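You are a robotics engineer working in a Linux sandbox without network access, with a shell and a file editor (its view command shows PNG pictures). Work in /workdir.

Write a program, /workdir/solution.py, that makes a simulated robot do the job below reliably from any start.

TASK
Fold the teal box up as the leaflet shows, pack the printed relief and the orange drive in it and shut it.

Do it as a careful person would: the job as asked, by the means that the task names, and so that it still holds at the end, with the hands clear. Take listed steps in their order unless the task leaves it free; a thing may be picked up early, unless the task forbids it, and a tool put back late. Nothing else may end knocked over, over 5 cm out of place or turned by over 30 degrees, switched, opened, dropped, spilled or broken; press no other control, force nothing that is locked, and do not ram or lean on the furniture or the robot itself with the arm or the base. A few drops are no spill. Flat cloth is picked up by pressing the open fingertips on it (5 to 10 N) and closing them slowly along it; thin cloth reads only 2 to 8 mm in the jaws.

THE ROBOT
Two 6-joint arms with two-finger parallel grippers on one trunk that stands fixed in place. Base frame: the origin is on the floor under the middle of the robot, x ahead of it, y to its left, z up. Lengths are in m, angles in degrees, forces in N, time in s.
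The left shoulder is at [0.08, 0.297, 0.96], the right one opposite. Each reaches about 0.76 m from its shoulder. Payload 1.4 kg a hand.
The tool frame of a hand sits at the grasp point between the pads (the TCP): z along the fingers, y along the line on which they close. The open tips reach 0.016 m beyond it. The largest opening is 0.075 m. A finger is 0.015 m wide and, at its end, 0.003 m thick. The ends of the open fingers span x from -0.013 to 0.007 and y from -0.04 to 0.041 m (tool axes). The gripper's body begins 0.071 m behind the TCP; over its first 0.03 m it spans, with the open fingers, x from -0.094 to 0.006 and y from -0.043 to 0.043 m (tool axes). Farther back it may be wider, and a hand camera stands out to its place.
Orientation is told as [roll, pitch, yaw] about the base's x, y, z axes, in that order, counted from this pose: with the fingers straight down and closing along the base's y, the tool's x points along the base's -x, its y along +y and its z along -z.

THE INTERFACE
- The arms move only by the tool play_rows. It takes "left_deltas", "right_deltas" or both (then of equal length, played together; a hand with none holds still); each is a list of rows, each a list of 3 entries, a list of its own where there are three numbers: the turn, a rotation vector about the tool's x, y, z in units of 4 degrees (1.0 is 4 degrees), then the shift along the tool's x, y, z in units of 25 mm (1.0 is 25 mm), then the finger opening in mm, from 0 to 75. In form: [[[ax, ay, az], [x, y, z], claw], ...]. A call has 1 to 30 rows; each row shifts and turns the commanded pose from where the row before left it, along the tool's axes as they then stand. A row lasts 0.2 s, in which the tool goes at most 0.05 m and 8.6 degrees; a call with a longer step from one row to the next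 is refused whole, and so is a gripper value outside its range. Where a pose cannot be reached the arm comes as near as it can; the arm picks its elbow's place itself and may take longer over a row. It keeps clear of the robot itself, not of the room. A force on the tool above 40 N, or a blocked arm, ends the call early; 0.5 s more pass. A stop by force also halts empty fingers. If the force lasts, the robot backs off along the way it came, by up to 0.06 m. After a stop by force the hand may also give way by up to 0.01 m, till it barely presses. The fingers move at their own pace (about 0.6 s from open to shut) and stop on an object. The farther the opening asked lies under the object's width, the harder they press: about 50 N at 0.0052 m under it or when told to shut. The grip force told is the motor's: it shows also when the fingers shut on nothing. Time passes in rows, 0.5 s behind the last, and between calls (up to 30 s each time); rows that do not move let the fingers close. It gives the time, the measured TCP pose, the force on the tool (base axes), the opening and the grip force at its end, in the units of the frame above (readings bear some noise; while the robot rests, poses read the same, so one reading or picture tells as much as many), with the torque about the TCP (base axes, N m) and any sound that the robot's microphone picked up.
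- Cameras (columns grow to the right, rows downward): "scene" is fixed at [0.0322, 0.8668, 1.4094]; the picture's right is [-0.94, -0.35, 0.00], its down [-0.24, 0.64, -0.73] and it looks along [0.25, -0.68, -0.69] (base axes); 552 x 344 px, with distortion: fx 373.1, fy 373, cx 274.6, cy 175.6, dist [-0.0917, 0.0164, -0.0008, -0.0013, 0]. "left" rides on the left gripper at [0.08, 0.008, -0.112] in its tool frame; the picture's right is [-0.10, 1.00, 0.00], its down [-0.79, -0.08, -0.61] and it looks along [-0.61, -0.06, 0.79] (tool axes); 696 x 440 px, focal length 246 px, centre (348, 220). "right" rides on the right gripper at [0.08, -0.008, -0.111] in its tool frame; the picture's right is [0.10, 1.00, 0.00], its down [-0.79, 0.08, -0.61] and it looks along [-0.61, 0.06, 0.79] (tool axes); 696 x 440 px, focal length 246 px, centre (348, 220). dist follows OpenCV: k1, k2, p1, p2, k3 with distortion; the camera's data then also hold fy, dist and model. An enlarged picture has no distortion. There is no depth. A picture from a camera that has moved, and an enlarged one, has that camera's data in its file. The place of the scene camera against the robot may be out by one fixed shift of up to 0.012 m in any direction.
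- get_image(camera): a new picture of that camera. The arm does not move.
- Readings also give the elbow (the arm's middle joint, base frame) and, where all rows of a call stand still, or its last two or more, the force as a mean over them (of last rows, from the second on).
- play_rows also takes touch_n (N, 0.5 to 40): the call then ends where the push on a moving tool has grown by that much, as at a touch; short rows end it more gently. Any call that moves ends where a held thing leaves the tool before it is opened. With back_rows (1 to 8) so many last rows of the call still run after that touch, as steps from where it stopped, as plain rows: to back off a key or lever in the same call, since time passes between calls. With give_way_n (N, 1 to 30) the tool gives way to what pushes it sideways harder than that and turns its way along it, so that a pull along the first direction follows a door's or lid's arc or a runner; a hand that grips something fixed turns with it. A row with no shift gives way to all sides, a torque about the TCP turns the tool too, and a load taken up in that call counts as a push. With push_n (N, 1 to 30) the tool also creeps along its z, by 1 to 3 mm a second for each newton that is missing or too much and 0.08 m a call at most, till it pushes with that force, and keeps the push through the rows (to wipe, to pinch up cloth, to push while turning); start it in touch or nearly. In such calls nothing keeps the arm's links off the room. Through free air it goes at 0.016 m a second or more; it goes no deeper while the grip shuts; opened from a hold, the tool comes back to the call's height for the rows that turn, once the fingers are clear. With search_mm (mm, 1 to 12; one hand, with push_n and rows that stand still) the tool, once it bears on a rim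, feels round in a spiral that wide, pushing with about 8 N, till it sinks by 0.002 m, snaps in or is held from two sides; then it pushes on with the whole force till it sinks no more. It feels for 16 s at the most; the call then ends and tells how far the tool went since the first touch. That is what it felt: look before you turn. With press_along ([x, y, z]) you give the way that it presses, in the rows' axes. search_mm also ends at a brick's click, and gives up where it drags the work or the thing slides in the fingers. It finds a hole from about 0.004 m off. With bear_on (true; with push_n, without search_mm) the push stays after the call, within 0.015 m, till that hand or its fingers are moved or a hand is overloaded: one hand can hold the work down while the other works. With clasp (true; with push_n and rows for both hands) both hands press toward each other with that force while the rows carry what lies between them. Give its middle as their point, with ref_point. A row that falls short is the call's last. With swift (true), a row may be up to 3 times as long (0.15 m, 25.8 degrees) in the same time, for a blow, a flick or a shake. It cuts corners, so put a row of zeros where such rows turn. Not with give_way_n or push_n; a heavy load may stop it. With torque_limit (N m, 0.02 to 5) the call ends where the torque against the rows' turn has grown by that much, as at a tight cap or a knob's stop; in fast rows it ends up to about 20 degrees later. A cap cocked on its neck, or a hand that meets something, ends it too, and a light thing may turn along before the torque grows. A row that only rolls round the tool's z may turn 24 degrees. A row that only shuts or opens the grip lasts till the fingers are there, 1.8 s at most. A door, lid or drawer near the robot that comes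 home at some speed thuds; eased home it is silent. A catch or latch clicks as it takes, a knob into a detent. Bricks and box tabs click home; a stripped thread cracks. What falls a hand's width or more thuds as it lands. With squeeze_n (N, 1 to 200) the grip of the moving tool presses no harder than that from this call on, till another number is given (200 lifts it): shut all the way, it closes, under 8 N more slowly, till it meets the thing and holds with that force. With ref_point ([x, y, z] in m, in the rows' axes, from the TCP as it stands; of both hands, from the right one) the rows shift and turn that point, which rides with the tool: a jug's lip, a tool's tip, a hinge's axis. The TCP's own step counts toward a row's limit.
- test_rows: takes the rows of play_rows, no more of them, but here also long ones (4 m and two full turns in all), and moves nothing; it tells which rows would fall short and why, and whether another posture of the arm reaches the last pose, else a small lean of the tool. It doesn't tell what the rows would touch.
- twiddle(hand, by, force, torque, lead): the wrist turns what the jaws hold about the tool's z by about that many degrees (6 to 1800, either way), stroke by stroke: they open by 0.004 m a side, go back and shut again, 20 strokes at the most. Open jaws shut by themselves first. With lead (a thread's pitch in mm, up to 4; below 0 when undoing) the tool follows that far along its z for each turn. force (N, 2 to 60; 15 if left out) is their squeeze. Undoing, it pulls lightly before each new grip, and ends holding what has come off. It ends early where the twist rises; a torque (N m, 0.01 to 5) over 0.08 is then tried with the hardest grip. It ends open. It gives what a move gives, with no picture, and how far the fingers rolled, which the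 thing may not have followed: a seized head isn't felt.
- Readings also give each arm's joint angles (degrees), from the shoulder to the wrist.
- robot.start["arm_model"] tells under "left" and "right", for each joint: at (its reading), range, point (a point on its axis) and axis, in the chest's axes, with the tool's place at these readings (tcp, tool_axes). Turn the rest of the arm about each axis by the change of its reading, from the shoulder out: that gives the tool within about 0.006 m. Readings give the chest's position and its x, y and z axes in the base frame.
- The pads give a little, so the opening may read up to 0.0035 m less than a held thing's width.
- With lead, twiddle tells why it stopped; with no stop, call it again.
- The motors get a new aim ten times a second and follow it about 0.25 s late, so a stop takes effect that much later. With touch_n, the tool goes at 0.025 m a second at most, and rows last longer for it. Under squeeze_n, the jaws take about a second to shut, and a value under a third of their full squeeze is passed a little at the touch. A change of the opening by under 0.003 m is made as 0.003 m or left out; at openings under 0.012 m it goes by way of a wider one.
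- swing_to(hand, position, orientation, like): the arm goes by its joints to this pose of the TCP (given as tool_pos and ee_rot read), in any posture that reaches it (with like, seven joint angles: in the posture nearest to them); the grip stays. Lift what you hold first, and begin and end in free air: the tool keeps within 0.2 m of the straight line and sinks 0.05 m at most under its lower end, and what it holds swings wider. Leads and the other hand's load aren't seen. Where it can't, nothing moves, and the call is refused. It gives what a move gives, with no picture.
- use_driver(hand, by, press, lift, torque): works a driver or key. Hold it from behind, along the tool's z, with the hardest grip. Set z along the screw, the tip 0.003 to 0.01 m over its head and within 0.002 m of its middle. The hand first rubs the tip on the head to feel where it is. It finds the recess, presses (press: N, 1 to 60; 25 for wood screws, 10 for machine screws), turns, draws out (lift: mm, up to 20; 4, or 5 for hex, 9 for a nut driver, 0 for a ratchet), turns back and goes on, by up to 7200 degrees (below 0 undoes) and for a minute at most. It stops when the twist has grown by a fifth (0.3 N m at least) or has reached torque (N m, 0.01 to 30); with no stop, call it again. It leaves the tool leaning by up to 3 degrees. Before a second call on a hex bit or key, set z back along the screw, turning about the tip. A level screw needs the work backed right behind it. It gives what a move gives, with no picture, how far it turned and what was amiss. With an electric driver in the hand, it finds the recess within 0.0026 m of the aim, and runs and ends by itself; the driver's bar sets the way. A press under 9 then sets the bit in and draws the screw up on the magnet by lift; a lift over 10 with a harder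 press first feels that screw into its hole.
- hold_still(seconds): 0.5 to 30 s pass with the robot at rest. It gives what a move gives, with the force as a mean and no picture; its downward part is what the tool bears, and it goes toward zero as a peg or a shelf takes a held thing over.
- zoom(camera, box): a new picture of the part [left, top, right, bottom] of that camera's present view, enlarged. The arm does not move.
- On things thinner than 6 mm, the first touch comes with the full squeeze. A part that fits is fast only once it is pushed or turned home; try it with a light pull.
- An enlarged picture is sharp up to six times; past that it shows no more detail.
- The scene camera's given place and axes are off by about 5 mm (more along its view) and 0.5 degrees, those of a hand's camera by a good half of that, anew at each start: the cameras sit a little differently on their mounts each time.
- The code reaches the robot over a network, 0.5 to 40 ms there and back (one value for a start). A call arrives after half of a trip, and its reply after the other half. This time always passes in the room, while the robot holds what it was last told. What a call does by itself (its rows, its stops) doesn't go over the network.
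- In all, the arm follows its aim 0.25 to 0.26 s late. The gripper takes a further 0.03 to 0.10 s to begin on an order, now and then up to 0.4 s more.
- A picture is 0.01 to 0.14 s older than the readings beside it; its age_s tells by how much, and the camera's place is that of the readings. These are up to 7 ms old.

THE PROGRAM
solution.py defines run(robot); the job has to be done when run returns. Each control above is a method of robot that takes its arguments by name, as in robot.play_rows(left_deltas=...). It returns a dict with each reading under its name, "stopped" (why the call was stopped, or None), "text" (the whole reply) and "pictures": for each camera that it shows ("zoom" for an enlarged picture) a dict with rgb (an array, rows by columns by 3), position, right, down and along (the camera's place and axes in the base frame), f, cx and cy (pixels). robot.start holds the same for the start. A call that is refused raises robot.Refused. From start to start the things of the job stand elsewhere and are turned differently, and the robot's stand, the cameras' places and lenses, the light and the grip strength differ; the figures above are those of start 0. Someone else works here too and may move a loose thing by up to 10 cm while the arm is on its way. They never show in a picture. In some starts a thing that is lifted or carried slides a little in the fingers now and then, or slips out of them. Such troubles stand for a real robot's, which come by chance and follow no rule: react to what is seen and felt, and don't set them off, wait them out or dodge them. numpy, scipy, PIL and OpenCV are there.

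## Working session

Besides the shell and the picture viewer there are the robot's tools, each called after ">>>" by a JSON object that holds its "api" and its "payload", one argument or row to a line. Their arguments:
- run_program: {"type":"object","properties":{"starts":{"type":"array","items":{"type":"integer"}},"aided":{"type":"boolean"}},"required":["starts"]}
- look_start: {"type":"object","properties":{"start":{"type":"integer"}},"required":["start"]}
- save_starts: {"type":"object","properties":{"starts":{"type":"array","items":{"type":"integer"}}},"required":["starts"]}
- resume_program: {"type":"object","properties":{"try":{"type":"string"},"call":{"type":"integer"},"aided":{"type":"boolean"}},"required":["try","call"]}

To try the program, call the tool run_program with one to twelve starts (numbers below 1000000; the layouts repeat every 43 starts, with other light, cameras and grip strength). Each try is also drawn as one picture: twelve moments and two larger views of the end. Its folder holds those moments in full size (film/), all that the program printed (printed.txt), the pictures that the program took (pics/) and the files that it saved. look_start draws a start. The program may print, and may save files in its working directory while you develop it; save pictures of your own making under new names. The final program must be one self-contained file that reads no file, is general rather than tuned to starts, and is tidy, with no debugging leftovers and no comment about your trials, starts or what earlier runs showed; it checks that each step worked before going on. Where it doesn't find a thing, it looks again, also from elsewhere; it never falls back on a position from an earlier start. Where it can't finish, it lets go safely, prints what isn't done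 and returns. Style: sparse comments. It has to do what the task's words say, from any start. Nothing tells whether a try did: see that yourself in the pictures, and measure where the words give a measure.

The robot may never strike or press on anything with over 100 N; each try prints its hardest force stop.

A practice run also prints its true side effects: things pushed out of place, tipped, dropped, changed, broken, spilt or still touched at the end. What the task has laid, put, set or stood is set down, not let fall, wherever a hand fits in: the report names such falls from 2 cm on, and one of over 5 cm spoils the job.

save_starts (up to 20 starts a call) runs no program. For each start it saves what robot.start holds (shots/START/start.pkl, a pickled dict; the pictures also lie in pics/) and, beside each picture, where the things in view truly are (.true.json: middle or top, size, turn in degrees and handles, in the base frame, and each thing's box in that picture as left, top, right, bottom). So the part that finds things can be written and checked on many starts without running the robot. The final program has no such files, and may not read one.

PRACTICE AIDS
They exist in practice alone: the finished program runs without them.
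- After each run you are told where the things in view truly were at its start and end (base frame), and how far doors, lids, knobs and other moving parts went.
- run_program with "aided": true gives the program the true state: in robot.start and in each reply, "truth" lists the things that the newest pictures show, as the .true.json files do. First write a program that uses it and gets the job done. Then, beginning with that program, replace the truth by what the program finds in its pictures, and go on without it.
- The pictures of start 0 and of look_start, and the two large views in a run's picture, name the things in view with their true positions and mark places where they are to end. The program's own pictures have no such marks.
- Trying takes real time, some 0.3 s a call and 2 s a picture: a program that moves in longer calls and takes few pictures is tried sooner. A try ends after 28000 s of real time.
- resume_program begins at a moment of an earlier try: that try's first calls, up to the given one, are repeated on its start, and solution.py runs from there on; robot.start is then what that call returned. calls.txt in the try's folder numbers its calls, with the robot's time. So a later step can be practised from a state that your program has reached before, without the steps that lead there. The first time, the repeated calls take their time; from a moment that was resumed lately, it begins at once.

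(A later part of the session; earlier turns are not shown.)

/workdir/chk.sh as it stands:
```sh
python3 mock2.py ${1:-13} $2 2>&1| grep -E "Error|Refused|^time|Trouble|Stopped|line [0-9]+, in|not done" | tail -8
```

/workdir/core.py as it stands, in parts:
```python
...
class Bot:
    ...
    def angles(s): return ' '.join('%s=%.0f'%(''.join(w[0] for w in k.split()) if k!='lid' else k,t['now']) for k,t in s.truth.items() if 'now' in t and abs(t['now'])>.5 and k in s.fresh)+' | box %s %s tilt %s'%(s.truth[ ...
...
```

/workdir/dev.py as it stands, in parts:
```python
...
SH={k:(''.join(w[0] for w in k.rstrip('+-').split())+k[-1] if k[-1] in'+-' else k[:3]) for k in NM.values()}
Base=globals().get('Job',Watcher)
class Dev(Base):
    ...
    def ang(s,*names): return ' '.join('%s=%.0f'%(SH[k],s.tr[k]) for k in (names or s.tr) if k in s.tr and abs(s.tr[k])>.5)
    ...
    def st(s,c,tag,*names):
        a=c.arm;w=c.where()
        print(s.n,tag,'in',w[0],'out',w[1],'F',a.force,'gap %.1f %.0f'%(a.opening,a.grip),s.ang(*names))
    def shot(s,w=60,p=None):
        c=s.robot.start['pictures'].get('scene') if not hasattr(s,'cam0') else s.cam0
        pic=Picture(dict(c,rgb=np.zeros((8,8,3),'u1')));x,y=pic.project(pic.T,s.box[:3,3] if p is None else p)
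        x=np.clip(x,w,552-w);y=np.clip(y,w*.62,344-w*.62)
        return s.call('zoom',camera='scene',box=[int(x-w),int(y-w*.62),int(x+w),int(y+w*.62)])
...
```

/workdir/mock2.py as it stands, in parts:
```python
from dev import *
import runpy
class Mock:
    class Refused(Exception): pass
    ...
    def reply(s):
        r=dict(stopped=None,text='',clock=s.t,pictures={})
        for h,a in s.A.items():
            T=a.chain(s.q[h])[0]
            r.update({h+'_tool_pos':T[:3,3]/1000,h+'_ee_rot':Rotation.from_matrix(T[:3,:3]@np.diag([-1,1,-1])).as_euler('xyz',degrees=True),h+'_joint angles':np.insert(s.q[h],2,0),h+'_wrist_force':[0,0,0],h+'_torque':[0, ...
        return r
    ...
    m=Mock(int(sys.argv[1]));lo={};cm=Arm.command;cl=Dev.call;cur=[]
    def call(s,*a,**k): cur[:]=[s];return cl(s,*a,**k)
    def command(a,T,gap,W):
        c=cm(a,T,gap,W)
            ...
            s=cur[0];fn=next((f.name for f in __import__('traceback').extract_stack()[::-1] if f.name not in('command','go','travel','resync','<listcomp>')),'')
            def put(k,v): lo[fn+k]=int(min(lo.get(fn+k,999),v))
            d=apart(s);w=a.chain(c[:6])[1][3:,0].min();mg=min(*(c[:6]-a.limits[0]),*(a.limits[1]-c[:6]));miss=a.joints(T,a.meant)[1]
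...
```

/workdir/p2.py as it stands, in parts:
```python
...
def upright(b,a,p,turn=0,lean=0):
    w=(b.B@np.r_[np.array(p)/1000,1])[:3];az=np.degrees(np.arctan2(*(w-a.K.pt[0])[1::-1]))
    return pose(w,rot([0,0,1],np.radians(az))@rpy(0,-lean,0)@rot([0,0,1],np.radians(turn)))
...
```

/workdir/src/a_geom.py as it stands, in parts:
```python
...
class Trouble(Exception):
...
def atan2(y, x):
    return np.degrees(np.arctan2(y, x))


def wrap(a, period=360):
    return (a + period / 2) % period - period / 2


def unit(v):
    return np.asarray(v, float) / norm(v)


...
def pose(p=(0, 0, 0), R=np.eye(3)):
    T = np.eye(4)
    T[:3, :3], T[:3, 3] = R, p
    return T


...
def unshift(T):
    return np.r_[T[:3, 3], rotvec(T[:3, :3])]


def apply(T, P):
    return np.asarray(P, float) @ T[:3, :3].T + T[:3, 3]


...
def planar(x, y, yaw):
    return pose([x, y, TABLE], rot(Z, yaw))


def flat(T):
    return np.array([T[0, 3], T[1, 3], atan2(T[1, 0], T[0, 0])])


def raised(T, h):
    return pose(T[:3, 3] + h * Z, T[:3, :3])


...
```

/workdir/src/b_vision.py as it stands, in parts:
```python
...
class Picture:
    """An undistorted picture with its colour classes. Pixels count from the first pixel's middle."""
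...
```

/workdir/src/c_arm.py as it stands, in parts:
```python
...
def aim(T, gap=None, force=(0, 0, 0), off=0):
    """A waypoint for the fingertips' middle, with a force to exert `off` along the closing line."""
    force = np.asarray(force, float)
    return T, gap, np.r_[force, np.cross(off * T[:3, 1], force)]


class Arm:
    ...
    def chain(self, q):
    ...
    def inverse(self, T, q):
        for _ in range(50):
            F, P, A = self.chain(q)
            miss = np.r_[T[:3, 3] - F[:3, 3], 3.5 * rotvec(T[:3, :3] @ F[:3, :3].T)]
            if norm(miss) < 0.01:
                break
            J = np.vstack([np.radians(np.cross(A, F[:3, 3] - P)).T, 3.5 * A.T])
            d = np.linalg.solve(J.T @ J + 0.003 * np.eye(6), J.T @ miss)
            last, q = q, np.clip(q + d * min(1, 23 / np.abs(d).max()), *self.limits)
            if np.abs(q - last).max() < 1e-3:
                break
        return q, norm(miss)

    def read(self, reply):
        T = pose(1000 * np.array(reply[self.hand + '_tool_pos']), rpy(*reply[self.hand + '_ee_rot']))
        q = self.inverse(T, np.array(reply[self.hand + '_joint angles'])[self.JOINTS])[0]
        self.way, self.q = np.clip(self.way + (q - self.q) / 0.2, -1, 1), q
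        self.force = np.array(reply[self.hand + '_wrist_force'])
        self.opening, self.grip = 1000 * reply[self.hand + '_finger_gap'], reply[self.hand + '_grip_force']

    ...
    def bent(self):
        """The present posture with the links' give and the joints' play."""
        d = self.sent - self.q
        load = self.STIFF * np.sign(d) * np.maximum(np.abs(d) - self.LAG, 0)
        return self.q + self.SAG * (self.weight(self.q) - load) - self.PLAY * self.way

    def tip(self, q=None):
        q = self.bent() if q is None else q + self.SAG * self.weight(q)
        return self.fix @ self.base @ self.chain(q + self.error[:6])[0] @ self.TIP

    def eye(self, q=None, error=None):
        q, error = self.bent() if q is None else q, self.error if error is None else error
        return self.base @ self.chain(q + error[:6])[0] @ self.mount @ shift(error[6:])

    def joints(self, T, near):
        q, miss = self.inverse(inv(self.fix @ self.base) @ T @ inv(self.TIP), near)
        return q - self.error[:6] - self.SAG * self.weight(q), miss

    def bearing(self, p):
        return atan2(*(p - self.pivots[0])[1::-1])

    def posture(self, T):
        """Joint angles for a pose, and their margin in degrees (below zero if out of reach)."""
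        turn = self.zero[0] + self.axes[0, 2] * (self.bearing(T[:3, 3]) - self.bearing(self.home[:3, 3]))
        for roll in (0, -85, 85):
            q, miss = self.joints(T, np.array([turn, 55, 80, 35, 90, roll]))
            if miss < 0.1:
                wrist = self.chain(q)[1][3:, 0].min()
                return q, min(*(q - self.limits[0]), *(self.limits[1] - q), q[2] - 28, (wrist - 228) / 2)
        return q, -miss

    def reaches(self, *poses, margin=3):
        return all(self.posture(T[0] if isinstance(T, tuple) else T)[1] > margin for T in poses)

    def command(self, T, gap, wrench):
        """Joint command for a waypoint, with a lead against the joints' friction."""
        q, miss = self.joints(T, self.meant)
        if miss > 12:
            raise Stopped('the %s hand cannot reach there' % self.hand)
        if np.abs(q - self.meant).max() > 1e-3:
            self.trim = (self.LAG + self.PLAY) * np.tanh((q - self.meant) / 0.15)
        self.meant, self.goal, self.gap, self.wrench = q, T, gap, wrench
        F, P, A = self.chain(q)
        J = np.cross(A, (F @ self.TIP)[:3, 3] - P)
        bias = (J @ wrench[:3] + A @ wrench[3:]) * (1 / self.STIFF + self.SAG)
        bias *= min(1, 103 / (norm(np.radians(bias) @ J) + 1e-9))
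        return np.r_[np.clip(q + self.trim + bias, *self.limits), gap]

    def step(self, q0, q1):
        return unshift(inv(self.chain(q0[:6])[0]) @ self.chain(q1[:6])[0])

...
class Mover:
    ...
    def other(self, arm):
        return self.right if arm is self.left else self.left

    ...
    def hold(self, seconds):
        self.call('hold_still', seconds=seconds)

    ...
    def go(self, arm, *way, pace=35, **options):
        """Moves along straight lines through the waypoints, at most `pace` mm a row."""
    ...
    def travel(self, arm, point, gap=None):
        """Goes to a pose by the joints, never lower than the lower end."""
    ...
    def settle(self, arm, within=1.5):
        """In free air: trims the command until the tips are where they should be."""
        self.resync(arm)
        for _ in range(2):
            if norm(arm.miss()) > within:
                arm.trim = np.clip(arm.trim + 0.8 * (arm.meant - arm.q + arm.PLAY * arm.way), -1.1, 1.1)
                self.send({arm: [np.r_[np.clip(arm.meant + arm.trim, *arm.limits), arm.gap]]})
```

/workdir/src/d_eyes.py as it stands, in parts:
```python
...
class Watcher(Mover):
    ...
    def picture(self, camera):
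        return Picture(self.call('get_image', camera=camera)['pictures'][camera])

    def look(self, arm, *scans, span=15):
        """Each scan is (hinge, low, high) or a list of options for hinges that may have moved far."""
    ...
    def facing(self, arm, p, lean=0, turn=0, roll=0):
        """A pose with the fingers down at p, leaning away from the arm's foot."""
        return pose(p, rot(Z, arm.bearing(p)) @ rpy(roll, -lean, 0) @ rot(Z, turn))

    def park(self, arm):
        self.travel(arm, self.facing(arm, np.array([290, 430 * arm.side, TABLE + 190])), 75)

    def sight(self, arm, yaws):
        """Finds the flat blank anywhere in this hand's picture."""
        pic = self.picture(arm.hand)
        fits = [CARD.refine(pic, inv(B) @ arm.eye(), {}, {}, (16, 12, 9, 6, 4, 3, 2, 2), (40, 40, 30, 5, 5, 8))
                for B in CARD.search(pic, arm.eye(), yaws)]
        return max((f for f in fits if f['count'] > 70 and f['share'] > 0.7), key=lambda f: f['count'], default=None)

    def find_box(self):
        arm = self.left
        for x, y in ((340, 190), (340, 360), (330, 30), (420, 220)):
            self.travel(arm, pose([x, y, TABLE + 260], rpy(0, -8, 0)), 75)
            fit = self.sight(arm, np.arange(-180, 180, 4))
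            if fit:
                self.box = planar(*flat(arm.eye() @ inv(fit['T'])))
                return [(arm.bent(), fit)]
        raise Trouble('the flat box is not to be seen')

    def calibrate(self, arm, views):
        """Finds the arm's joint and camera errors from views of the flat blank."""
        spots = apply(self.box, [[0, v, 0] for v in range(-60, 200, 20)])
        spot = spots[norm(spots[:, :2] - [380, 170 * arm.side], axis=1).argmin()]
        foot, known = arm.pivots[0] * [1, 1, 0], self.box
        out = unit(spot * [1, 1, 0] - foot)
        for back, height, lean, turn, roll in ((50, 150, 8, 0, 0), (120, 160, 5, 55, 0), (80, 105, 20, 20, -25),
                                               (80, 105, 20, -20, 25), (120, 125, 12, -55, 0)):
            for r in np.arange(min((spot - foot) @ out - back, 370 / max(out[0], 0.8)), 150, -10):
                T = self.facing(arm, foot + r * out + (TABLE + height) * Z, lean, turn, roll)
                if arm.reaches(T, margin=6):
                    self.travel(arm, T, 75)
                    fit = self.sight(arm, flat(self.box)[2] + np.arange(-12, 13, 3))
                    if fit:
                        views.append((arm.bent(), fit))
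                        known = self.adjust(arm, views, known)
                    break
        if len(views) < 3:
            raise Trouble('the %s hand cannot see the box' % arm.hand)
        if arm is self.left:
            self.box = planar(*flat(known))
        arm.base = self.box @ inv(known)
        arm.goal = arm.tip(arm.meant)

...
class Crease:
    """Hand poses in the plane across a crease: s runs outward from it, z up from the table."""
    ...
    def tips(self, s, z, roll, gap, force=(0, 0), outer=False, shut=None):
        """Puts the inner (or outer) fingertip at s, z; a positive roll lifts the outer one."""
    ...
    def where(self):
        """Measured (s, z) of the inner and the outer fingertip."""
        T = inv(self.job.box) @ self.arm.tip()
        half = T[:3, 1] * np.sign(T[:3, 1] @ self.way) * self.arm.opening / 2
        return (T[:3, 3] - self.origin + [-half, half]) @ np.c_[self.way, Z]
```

```bash
cd /workdir && python3 - <<'E'
s=open('src/d_eyes.py').read()
s=s.replace('''    def sight(self, arm, yaws):
        """Finds the flat blank anywhere in this hand's picture."""
        pic = self.picture(arm.hand)
''','''    def sight(self, arm, yaws, pic=None):
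        """Finds the flat blank anywhere in this hand's picture."""
        pic = pic or self.picture(arm.hand)
''')
s=s.replace('''        for x, y in ((340, 190), (340, 360), (330, 30), (420, 220)):
            self.travel(arm, pose([x, y, TABLE + 260], rpy(0, -8, 0)), 75)
            fit = self.sight(arm, np.arange(-180, 180, 4))
            if fit:
                self.box = planar(*flat(arm.eye() @ inv(fit['T'])))
                return [(arm.bent(), fit)]
        raise Trouble('the flat box is not to be seen')
''','''        yaws, spots = np.arange(-180, 180, 4), [(420, 220), (330, 30), (340, 360), (340, 190)]
        fit = self.sight(arm, yaws, Picture(self.robot.start['pictures'][arm.hand]))
        while not fit:
            if not spots:
                raise Trouble('the flat box is not to be seen')
            self.travel(arm, pose([*spots.pop(), TABLE + 260], rpy(0, -8, 0)), 75)
            fit = self.sight(arm, yaws)
        self.box = planar(*flat(arm.eye() @ inv(fit['T'])))
        return [(arm.bent(), fit)]
''')
open('src/d_eyes.py','w').write(s)
E
cat > src/e_fold.py <<'E'
from d_eyes import *


def ray(a):
    return np.array([cos(a), sin(a)])


class Folder(Watcher):
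    """The hand moves that bend the card."""

    def note(self, *words):
        pass

    def lift(self, arm, height, gap=None):
        self.go(arm, aim(arm.goal, gap), raised(arm.goal, max(TABLE + height - arm.goal[2, 3], 1)))

    def drag(self, arm, goal, press=11):
        """Slides the box with the open fingertips. It turns only while it slides, hence the loops."""
        move, turn = goal @ inv(self.box), wrap(flat(goal)[2] - flat(self.box)[2])
        spots = (0, 40, -30, 108, 180, 230) if not self.angles else (0, 25, -15)
        options = [self.facing(arm, apply(self.box, [0, v, 3]), lean, -turn / 2 * (lean == 0))
                   for lean in (0, 12, 24, 36, 48) for v in spots]
        T = next((T for T in options if arm.reaches(T, move @ T, raised(T, 80), margin=8)), None)
        if T is None:
            raise Trouble('the box is out of reach')
        G = move @ T
        self.travel(arm, raised(T, 80), 75)
        self.go(arm, raised(T, 8))
        self.settle(arm, 3)
        self.go(arm, T, aim(T, 75, -press * Z), pace=4)
        before, length = arm.tip(), norm((G - T)[:3, 3])
        loops = max(np.ceil((5 * abs(turn) - length - 12) / 75), 0)
        t = np.linspace(0, 1, int((length + 75 * loops) / 9) + 3)
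        path = [pose([0, 12 * sin(360 * loops * k), 0]) @ pose([12 * (cos(360 * loops * k) - 1), 0, 0]) @ mix(T, G, k) for k in t]
        pulls = [0.35 * press * unit((B - A)[:3, 3] + 1e-6) - press * Z for A, B in zip(path, path[1:])]
        self.go(arm, *[aim(P, 75, f) for P, f in zip(path[:1] + path[1:], pulls[:1] + pulls)], aim(G, 75, -press * Z))
        self.box = planar(*flat(arm.tip() @ inv(before) @ self.box))
        self.go(arm, G, raised(G, 110))
        self.look(arm, span=25)

    def place(self, arm, goal, within=6):
        for _ in range(4):
            off = flat(goal) - flat(self.box)
            if abs(off[0]) < within and abs(off[1]) < 2.5 * within and abs(wrap(off[2])) < within / 2:
                return
            self.drag(arm, goal)

    def pin(self, arm, u, v, press, lean=35):
        """Holds the card down with the shut fingertips."""
        T = self.facing(arm, apply(self.box, [u, v, 3]), lean)
        self.travel(arm, raised(T, 90), 0)
        self.go(arm, raised(T, 10))
        self.settle(arm, 3)
        self.go(arm, T, aim(T, 0, -press * Z), pace=4)

    def land(self, c, d, roll, height):
        self.go(c.arm, c.tips(-d, height, roll, 75))
        self.settle(c.arm)
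        self.go(c.arm, c.tips(-d, 7, roll, 75), pace=9)

    def pinch(self, c, length, angle, press=22, top=28):
        """Bends a flap further: one tip bears on the box, the other pad catches the edge, the hand rolls."""
        arm, fresh, origin = c.arm, angle < 7, c.origin
        d, start = min(69 - length * cos(angle), 44), -3.2 if fresh else -1
        gap = d + length * cos(angle) + 1.5 * sin(angle)

        def bear(roll, gap, shut=None, force=press):
            return c.tips(-d, 3, roll, gap, (0, -force), shut=shut)

        self.land(c, d, start, length * sin(angle) + 12)
        self.go(arm, bear(start, 75, force=0), bear(start, 75, force=5), bear(start, 75),
                *[bear(start, gap, gap - (12 if fresh else 8))] * 4, pace=2, squeeze_n=14 if fresh else 5)
        self.note(c, 'sq')
        c.origin = origin + (c.where()[0] + [d, -3]) @ [c.way, Z]
        lever = d if fresh else d + np.clip(arm.opening - gap, -6, 6)
        height = 0 if fresh else length * sin(angle) - 1.5 - 1.5 * cos(angle) + arm.opening * sin(1)
        way = []
        for roll in (-2.8, -2.4, -2, -1.6, -1.2, -0.6, 0, 2, 7, 14, 21, top) if fresh else (*np.linspace(2, top, 9), top):
            rise = min(lever * sin(max(roll, 0)) + height + 1.5 * cos(roll), 0.9 * length)
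            gap = lever * cos(roll) + np.sqrt(length ** 2 - rise ** 2) + 1.5 * sin(angle) - 1 - 2.5 * roll / top
            way.append(bear(roll, min(gap, arm.opening), gap - (9 if fresh else 0)))
        self.go(arm, *way, squeeze_n=14)
        self.note(c, 'roll')
        if rise > 0.82 * length:
            last = (lever * sin(135) + 1.5) / sin(135 - top) - 2
            self.go(arm, *[bear(top, g) for g in np.linspace(gap, last, 7)], squeeze_n=20)
            self.note(c, 'over')
        if not fresh:
            self.hold(3)
        gap = arm.opening
        self.go(arm, bear(top, min(gap + 10, 75), min(gap + 20, 75), 12), bear(top, min(gap + 20, 75), min(gap + 35, 75), 10),
                bear(top - 4, 65, 70, 8), bear(top / 2, 75, 75, 6), c.tips(-d, 4, 7, 75, (0, -2)), c.tips(-d, 12, 0, 75))
        c.origin = origin

    def overfold(self, c, length, angle, end, seconds, press=18):
        """Closes the jaws over a standing flap, to lay it in past the upright."""
        edge, r = length * cos(angle) + 1.5, 0.7 * length
        d = min(68 - edge, 56)

        def bear(roll, gap, force=press):
            return c.tips(-d, 3, roll, gap, (0, -force))

        self.land(c, d, 0, length + 10)
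        self.go(c.arm, bear(0, 75, 0), bear(0, 75), pace=2, squeeze_n=30)
        way = [bear(0, gap) for gap in np.arange(d + edge, d + 3, -5)]
        for a in np.linspace(95, end, int((end - 95) / 7) + 2):
            s, z = [d, -1.5] + r * ray(a) + 1.5 * ray(a - 90)
            roll = min(atan2(z, s), 0.7 * (a - 90), 28)
            gap = (d * sin(a) + 1.5 + 1.5 * cos(a)) / sin(a - roll) if roll < atan2(z, s) else np.hypot(s, z)
            way.append(bear(roll, gap))
        self.go(c.arm, *way)
        self.note(c, 'overfold')
        self.hold(seconds)
        self.go(c.arm, bear(0.7 * roll, gap + 15, 10), bear(0.3 * roll, 70, 8), c.tips(-d, 8, 0, 75))

    def raise_flap(self, c, name, length, wanted, end, seconds):
        self.angles.setdefault(name, 0)
        self.lift(c.arm, 70)
        self.travel(c.arm, c.tips(-45, 75, 0, 75))
        self.look(c.arm, (name, 0, 110))
        for _ in range(9):
            angle = self.angles[name]
            if angle >= wanted:
                return
            if angle < 48:
                self.pinch(c, length, angle)
            else:
                self.overfold(c, length, angle, end, seconds)
            self.go(c.arm, raised(c.arm.goal, 45), c.tips(-45, 75, 0, 75))
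            self.look(c.arm, (name, 0, 110))
            if angle >= 48 and self.angles[name] > wanted - 8:
                return
        raise Trouble('the %s does not stand up' % name[:-1])

    def push_ear(self, arm, su, sv, end=145, r=36):
        """Sweeps an ear inward with the shut fingers."""
        side, v = self.angle('side+' if su > 0 else 'side-'), sv * Y
        up, inward = su * cos(side) * X + sin(side) * Z, cos(side) * Z - su * sin(side) * X
        hinge = np.array([81.5 * su, 83.2 * sv, 1.5]) + 14 * up

        def at(a, lean, back=0):
            p = apply(self.box, hinge + r * (cos(a) * v + sin(a) * inward) + (6 + back) * (sin(a) * v - cos(a) * inward))
            return self.facing(arm, p, lean, -np.clip(wrap(sv * 90 + flat(self.box)[2] - arm.bearing(p)), -104, 104))

        lean = next((k for k in (0, 8, 16, 24, 32) if arm.reaches(*[at(a, k) for a in (0, 45, 90, end)], margin=5)), 40)
        start = at(0, lean, 16 + 34 * max(su * (inv(self.box) @ at(0, lean))[0, 0], 0))
        self.travel(arm, raised(start, 60), 0)
        self.go(arm, start)
        self.settle(arm, 2.5)
        self.go(arm, *[at(a, lean) for a in np.linspace(0, end, 15)])
        self.note(None, 'ear %d' % lean)
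        self.hold(2)
        self.go(arm, *[at(a, lean) for a in np.linspace(end, 60, 6)], raised(at(60, lean), 85))

    def fold_ears(self, arm, sv):
        helper = self.other(arm)
        self.pin(helper, 0, -105 * sv, 12)
        for su, k in ((1, '+'), (-1, '-')):
            name = ('back ear' if sv > 0 else 'front ear') + k
            for _ in range(3):
                if self.angle(name) < 65:
                    self.push_ear(arm, su, sv)
                    self.look(arm, (name, 0, 120))
            if self.angle(name) < 55:
                raise Trouble('an ear does not stay in')
        self.lift(helper, 100)
E
python3 - <<'E'
s=open('/workdir/dev.py').read()
s=s.replace("Base=globals().get('Job',Watcher)","Base=globals().get('Job',Folder)")
s=s.replace("    def shot(s,","""    def note(s,c,tag,*names):
        if c: s.st(c,tag,*getattr(s,'show',()))
        else: print(s.n,tag,s.ang())
    def sight(s,arm,yaws,pic=None):
        if s.mock and pic is None: return dict(T=inv(s.box)@arm.eye(),H=np.eye(6)*1000,count=200,share=1)
        f=super().sight(arm,yaws,pic);print(s.n,'sight',f and (f['count'],round(f['share'],2)));return f
    def shot(s,""")
open('/workdir/dev.py','w').write(s)
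E
cat > solution.py <<'E'
import sys; sys.path.insert(0,'/workdir')
from dev import *
def run(robot):
    b=Dev(robot);L,R=b.arms
    v=b.find_box();b.park(R);b.calibrate(L,v);b.park(L);b.calibrate(R,[]);b.park(R)
    for a in b.arms: print(a.error,unshift(a.base))
    b.place(L,planar(388,150,0))
    for su,k in((1,'+'),(-1,'-')):
        b.show=('side'+k,)
        b.raise_flap(Crease(b,L,[81.5*su,30],[su,0],su),'side'+k,41.8,79,140,8)
    b.lift(L,120);b.fold_ears(L,1);b.fold_ears(R,-1);print(b.n,b.ang())
E
sh chk.sh
```

```text
time 310 pics 22 cpu 7 {'pinch wrist': 209, 'raise_flap wrist': 212, 'pin apart': 1, 'push_ear wrist': 227, 'pin wrist': 218, 'lift wrist': 220}
```

```bash
cd /workdir && sed -i "s/def put(k,v): lo\[fn+k\]=int(min(lo.get(fn+k,999),v))/def put(k,v): lo[fn+k]=min(lo.get(fn+k,(999,)),(int(v),s.n,a.hand[0],*np.int32(T[:3,3]).tolist()))/" mock2.py && sh chk.sh; python3 mock2.py 13 | grep look\\\|sq | head -20
```

```text
time 310 pics 22 cpu 7 {'pinch wrist': (209, 64, 'l', 261, 178, 717), 'raise_flap wrist': (212, 67, 'l', 254, 178, 747), 'pin apart': (1, 89, 'r', 389, 43, 806), 'push_ear wrist': (227, 115, 'l', 286, 267, 754), 'pin wrist': (218, 139, 'l', 390, 253, 743), 'lift wrist': (220, 182, 'l', 390, 253, 743)}
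34 sq in [-35.9 -49. ] out [ 25.3 -51.6] F [0 0 0] gap 61.3 0 
43 sq in [-39.9 -47.9] out [ 21.8 -50.3] F [0 0 0] gap 61.8 0 
64 sq in [ 16.1 -23.6] out [ 76.9 -15.4] F [0 0 0] gap 61.3 0 
73 sq in [ 12.4 -24.3] out [ 73.5 -15.9] F [0 0 0] gap 61.8 0 
```

```bash
cd /workdir && python3 - <<'E'
s=open('src/c_arm.py').read()
a=s.index("    def posture(self, T):");b=s.index("    def command(self")
s=s[:a]+'''    def bias(self, q, wrench):
        F, P, A = self.chain(q)
        J = np.cross(A, (F @ self.TIP)[:3, 3] - P)
        bias = (J @ wrench[:3] + A @ wrench[3:]) * (1 / self.STIFF + self.SAG)
        return bias * min(1, 103 / (norm(np.radians(bias) @ J) + 1e-9))

    def posture(self, T, wrench=np.zeros(6)):
        """Joint angles for a pose, and their margin to the limits and the trunk (below zero if out of reach)."""
        turn = self.zero[0] + self.axes[0, 2] * (self.bearing(T[:3, 3]) - self.bearing(self.home[:3, 3]))
        for roll in (0, -85, 85):
            q, miss = self.joints(T, np.array([turn, 55, 80, 35, 90, roll]))
            if miss < 0.1:
                sent = q + self.bias(q, wrench)
                wrist = min(self.chain(k)[1][3:, 0].min() for k in (q, sent))
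                return q, min(*(sent - self.limits[0]), *(self.limits[1] - sent), q[2] - 28, wrist - 228)
        return q, -miss

    def margin(self, *points):
        return min(self.posture(*(p[::2] if isinstance(p, tuple) else (p,)))[1] for p in points)

'''+s[b:]
a=s.index("        F, P, A = self.chain(q)\n        J = np.cross(A, (F @ self.TIP)[:3, 3] - P)\n        bias = (J @ wrench[:3] + A @ wrench[3:]) * (1 / self.STIFF + self.SAG)\n        bias *=");b=s.index("    def step(self")
s=s[:a]+"        return np.r_[np.clip(q + self.trim + self.bias(q, wrench), *self.limits), gap]\n\n"+s[b:]
open('src/c_arm.py','w').write(s)
s=open('src/d_eyes.py').read()
s=s.replace("arm.reaches(T, margin=6)","arm.margin(T) > 6")
open('src/d_eyes.py','w').write(s)
s=open('src/e_fold.py').read()
s=s.replace("arm.reaches(T, move @ T, raised(T, 80), margin=8)","arm.margin(aim(T, 0, -press * Z), aim(move @ T, 0, -press * Z), raised(T, 80)) > 8")
s=s.replace("arm.reaches(*[at(a, k) for a in (0, 45, 90, end)], margin=5)","arm.margin(*[at(a, k) for a in (0, 45, 90, end)]) > 5")
s=s.replace('''        T = self.facing(arm, apply(self.box, [u, v, 3]), lean)
''','''        options = [self.facing(arm, apply(self.box, [u, v, 3]), lean + k) for k in (0, -5, 5, -10, 10, -15, 15, -20)]
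        T = next((T for T in options if arm.margin(aim(T, 0, -press * Z), raised(T, 90)) > 4), options[0])
''')
s=s.replace('''        helper = self.other(arm)
''','''        helper = self.other(arm)
        self.park(arm)
''')
open('src/e_fold.py','w').write(s)
s=open('mock2.py').read()
s=s.replace("""            T=a.chain(s.q[h])[0]
            r.update(""","""            q=s.q[h]
            if cur and getattr(cur[0],h).wrench.any(): q=getattr(cur[0],h).meant
            T=a.chain(q)[0]
            r.update(""").replace("np.insert(s.q[h],2,0)","np.insert(q,2,0)").replace("import runpy","import runpy\ncur=[]").replace(";cur=[]\n    def call","\n    def call")
open('mock2.py','w').write(s)
E
sh chk.sh
```

```text
time 302 pics 21 cpu 6 {'pinch wrist': (227, 56, 'l', 296, 179, 742), 'push_ear wrist': (224, 108, 'l', 283, 268, 754)}
```

```bash
cd /workdir && ls src && wc -l src/*.py && cat solution.py
```

```text
__pycache__
a_geom.py
b_vision.py
c_arm.py
d_eyes.py
e_fold.py
   92 src/a_geom.py
  252 src/b_vision.py
  225 src/c_arm.py
  122 src/d_eyes.py
  168 src/e_fold.py
  859 total
import sys; sys.path.insert(0,'/workdir')
from dev import *
def run(robot):
    b=Dev(robot);L,R=b.arms
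    v=b.find_box();b.park(R);b.calibrate(L,v);b.park(L);b.calibrate(R,[]);b.park(R)
    for a in b.arms: print(a.error,unshift(a.base))
    b.place(L,planar(388,150,0))
    for su,k in((1,'+'),(-1,'-')):
        b.show=('side'+k,)
        b.raise_flap(Crease(b,L,[81.5*su,30],[su,0],su),'side'+k,41.8,79,140,8)
    b.lift(L,120);b.fold_ears(L,1);b.fold_ears(R,-1);print(b.n,b.ang())
```

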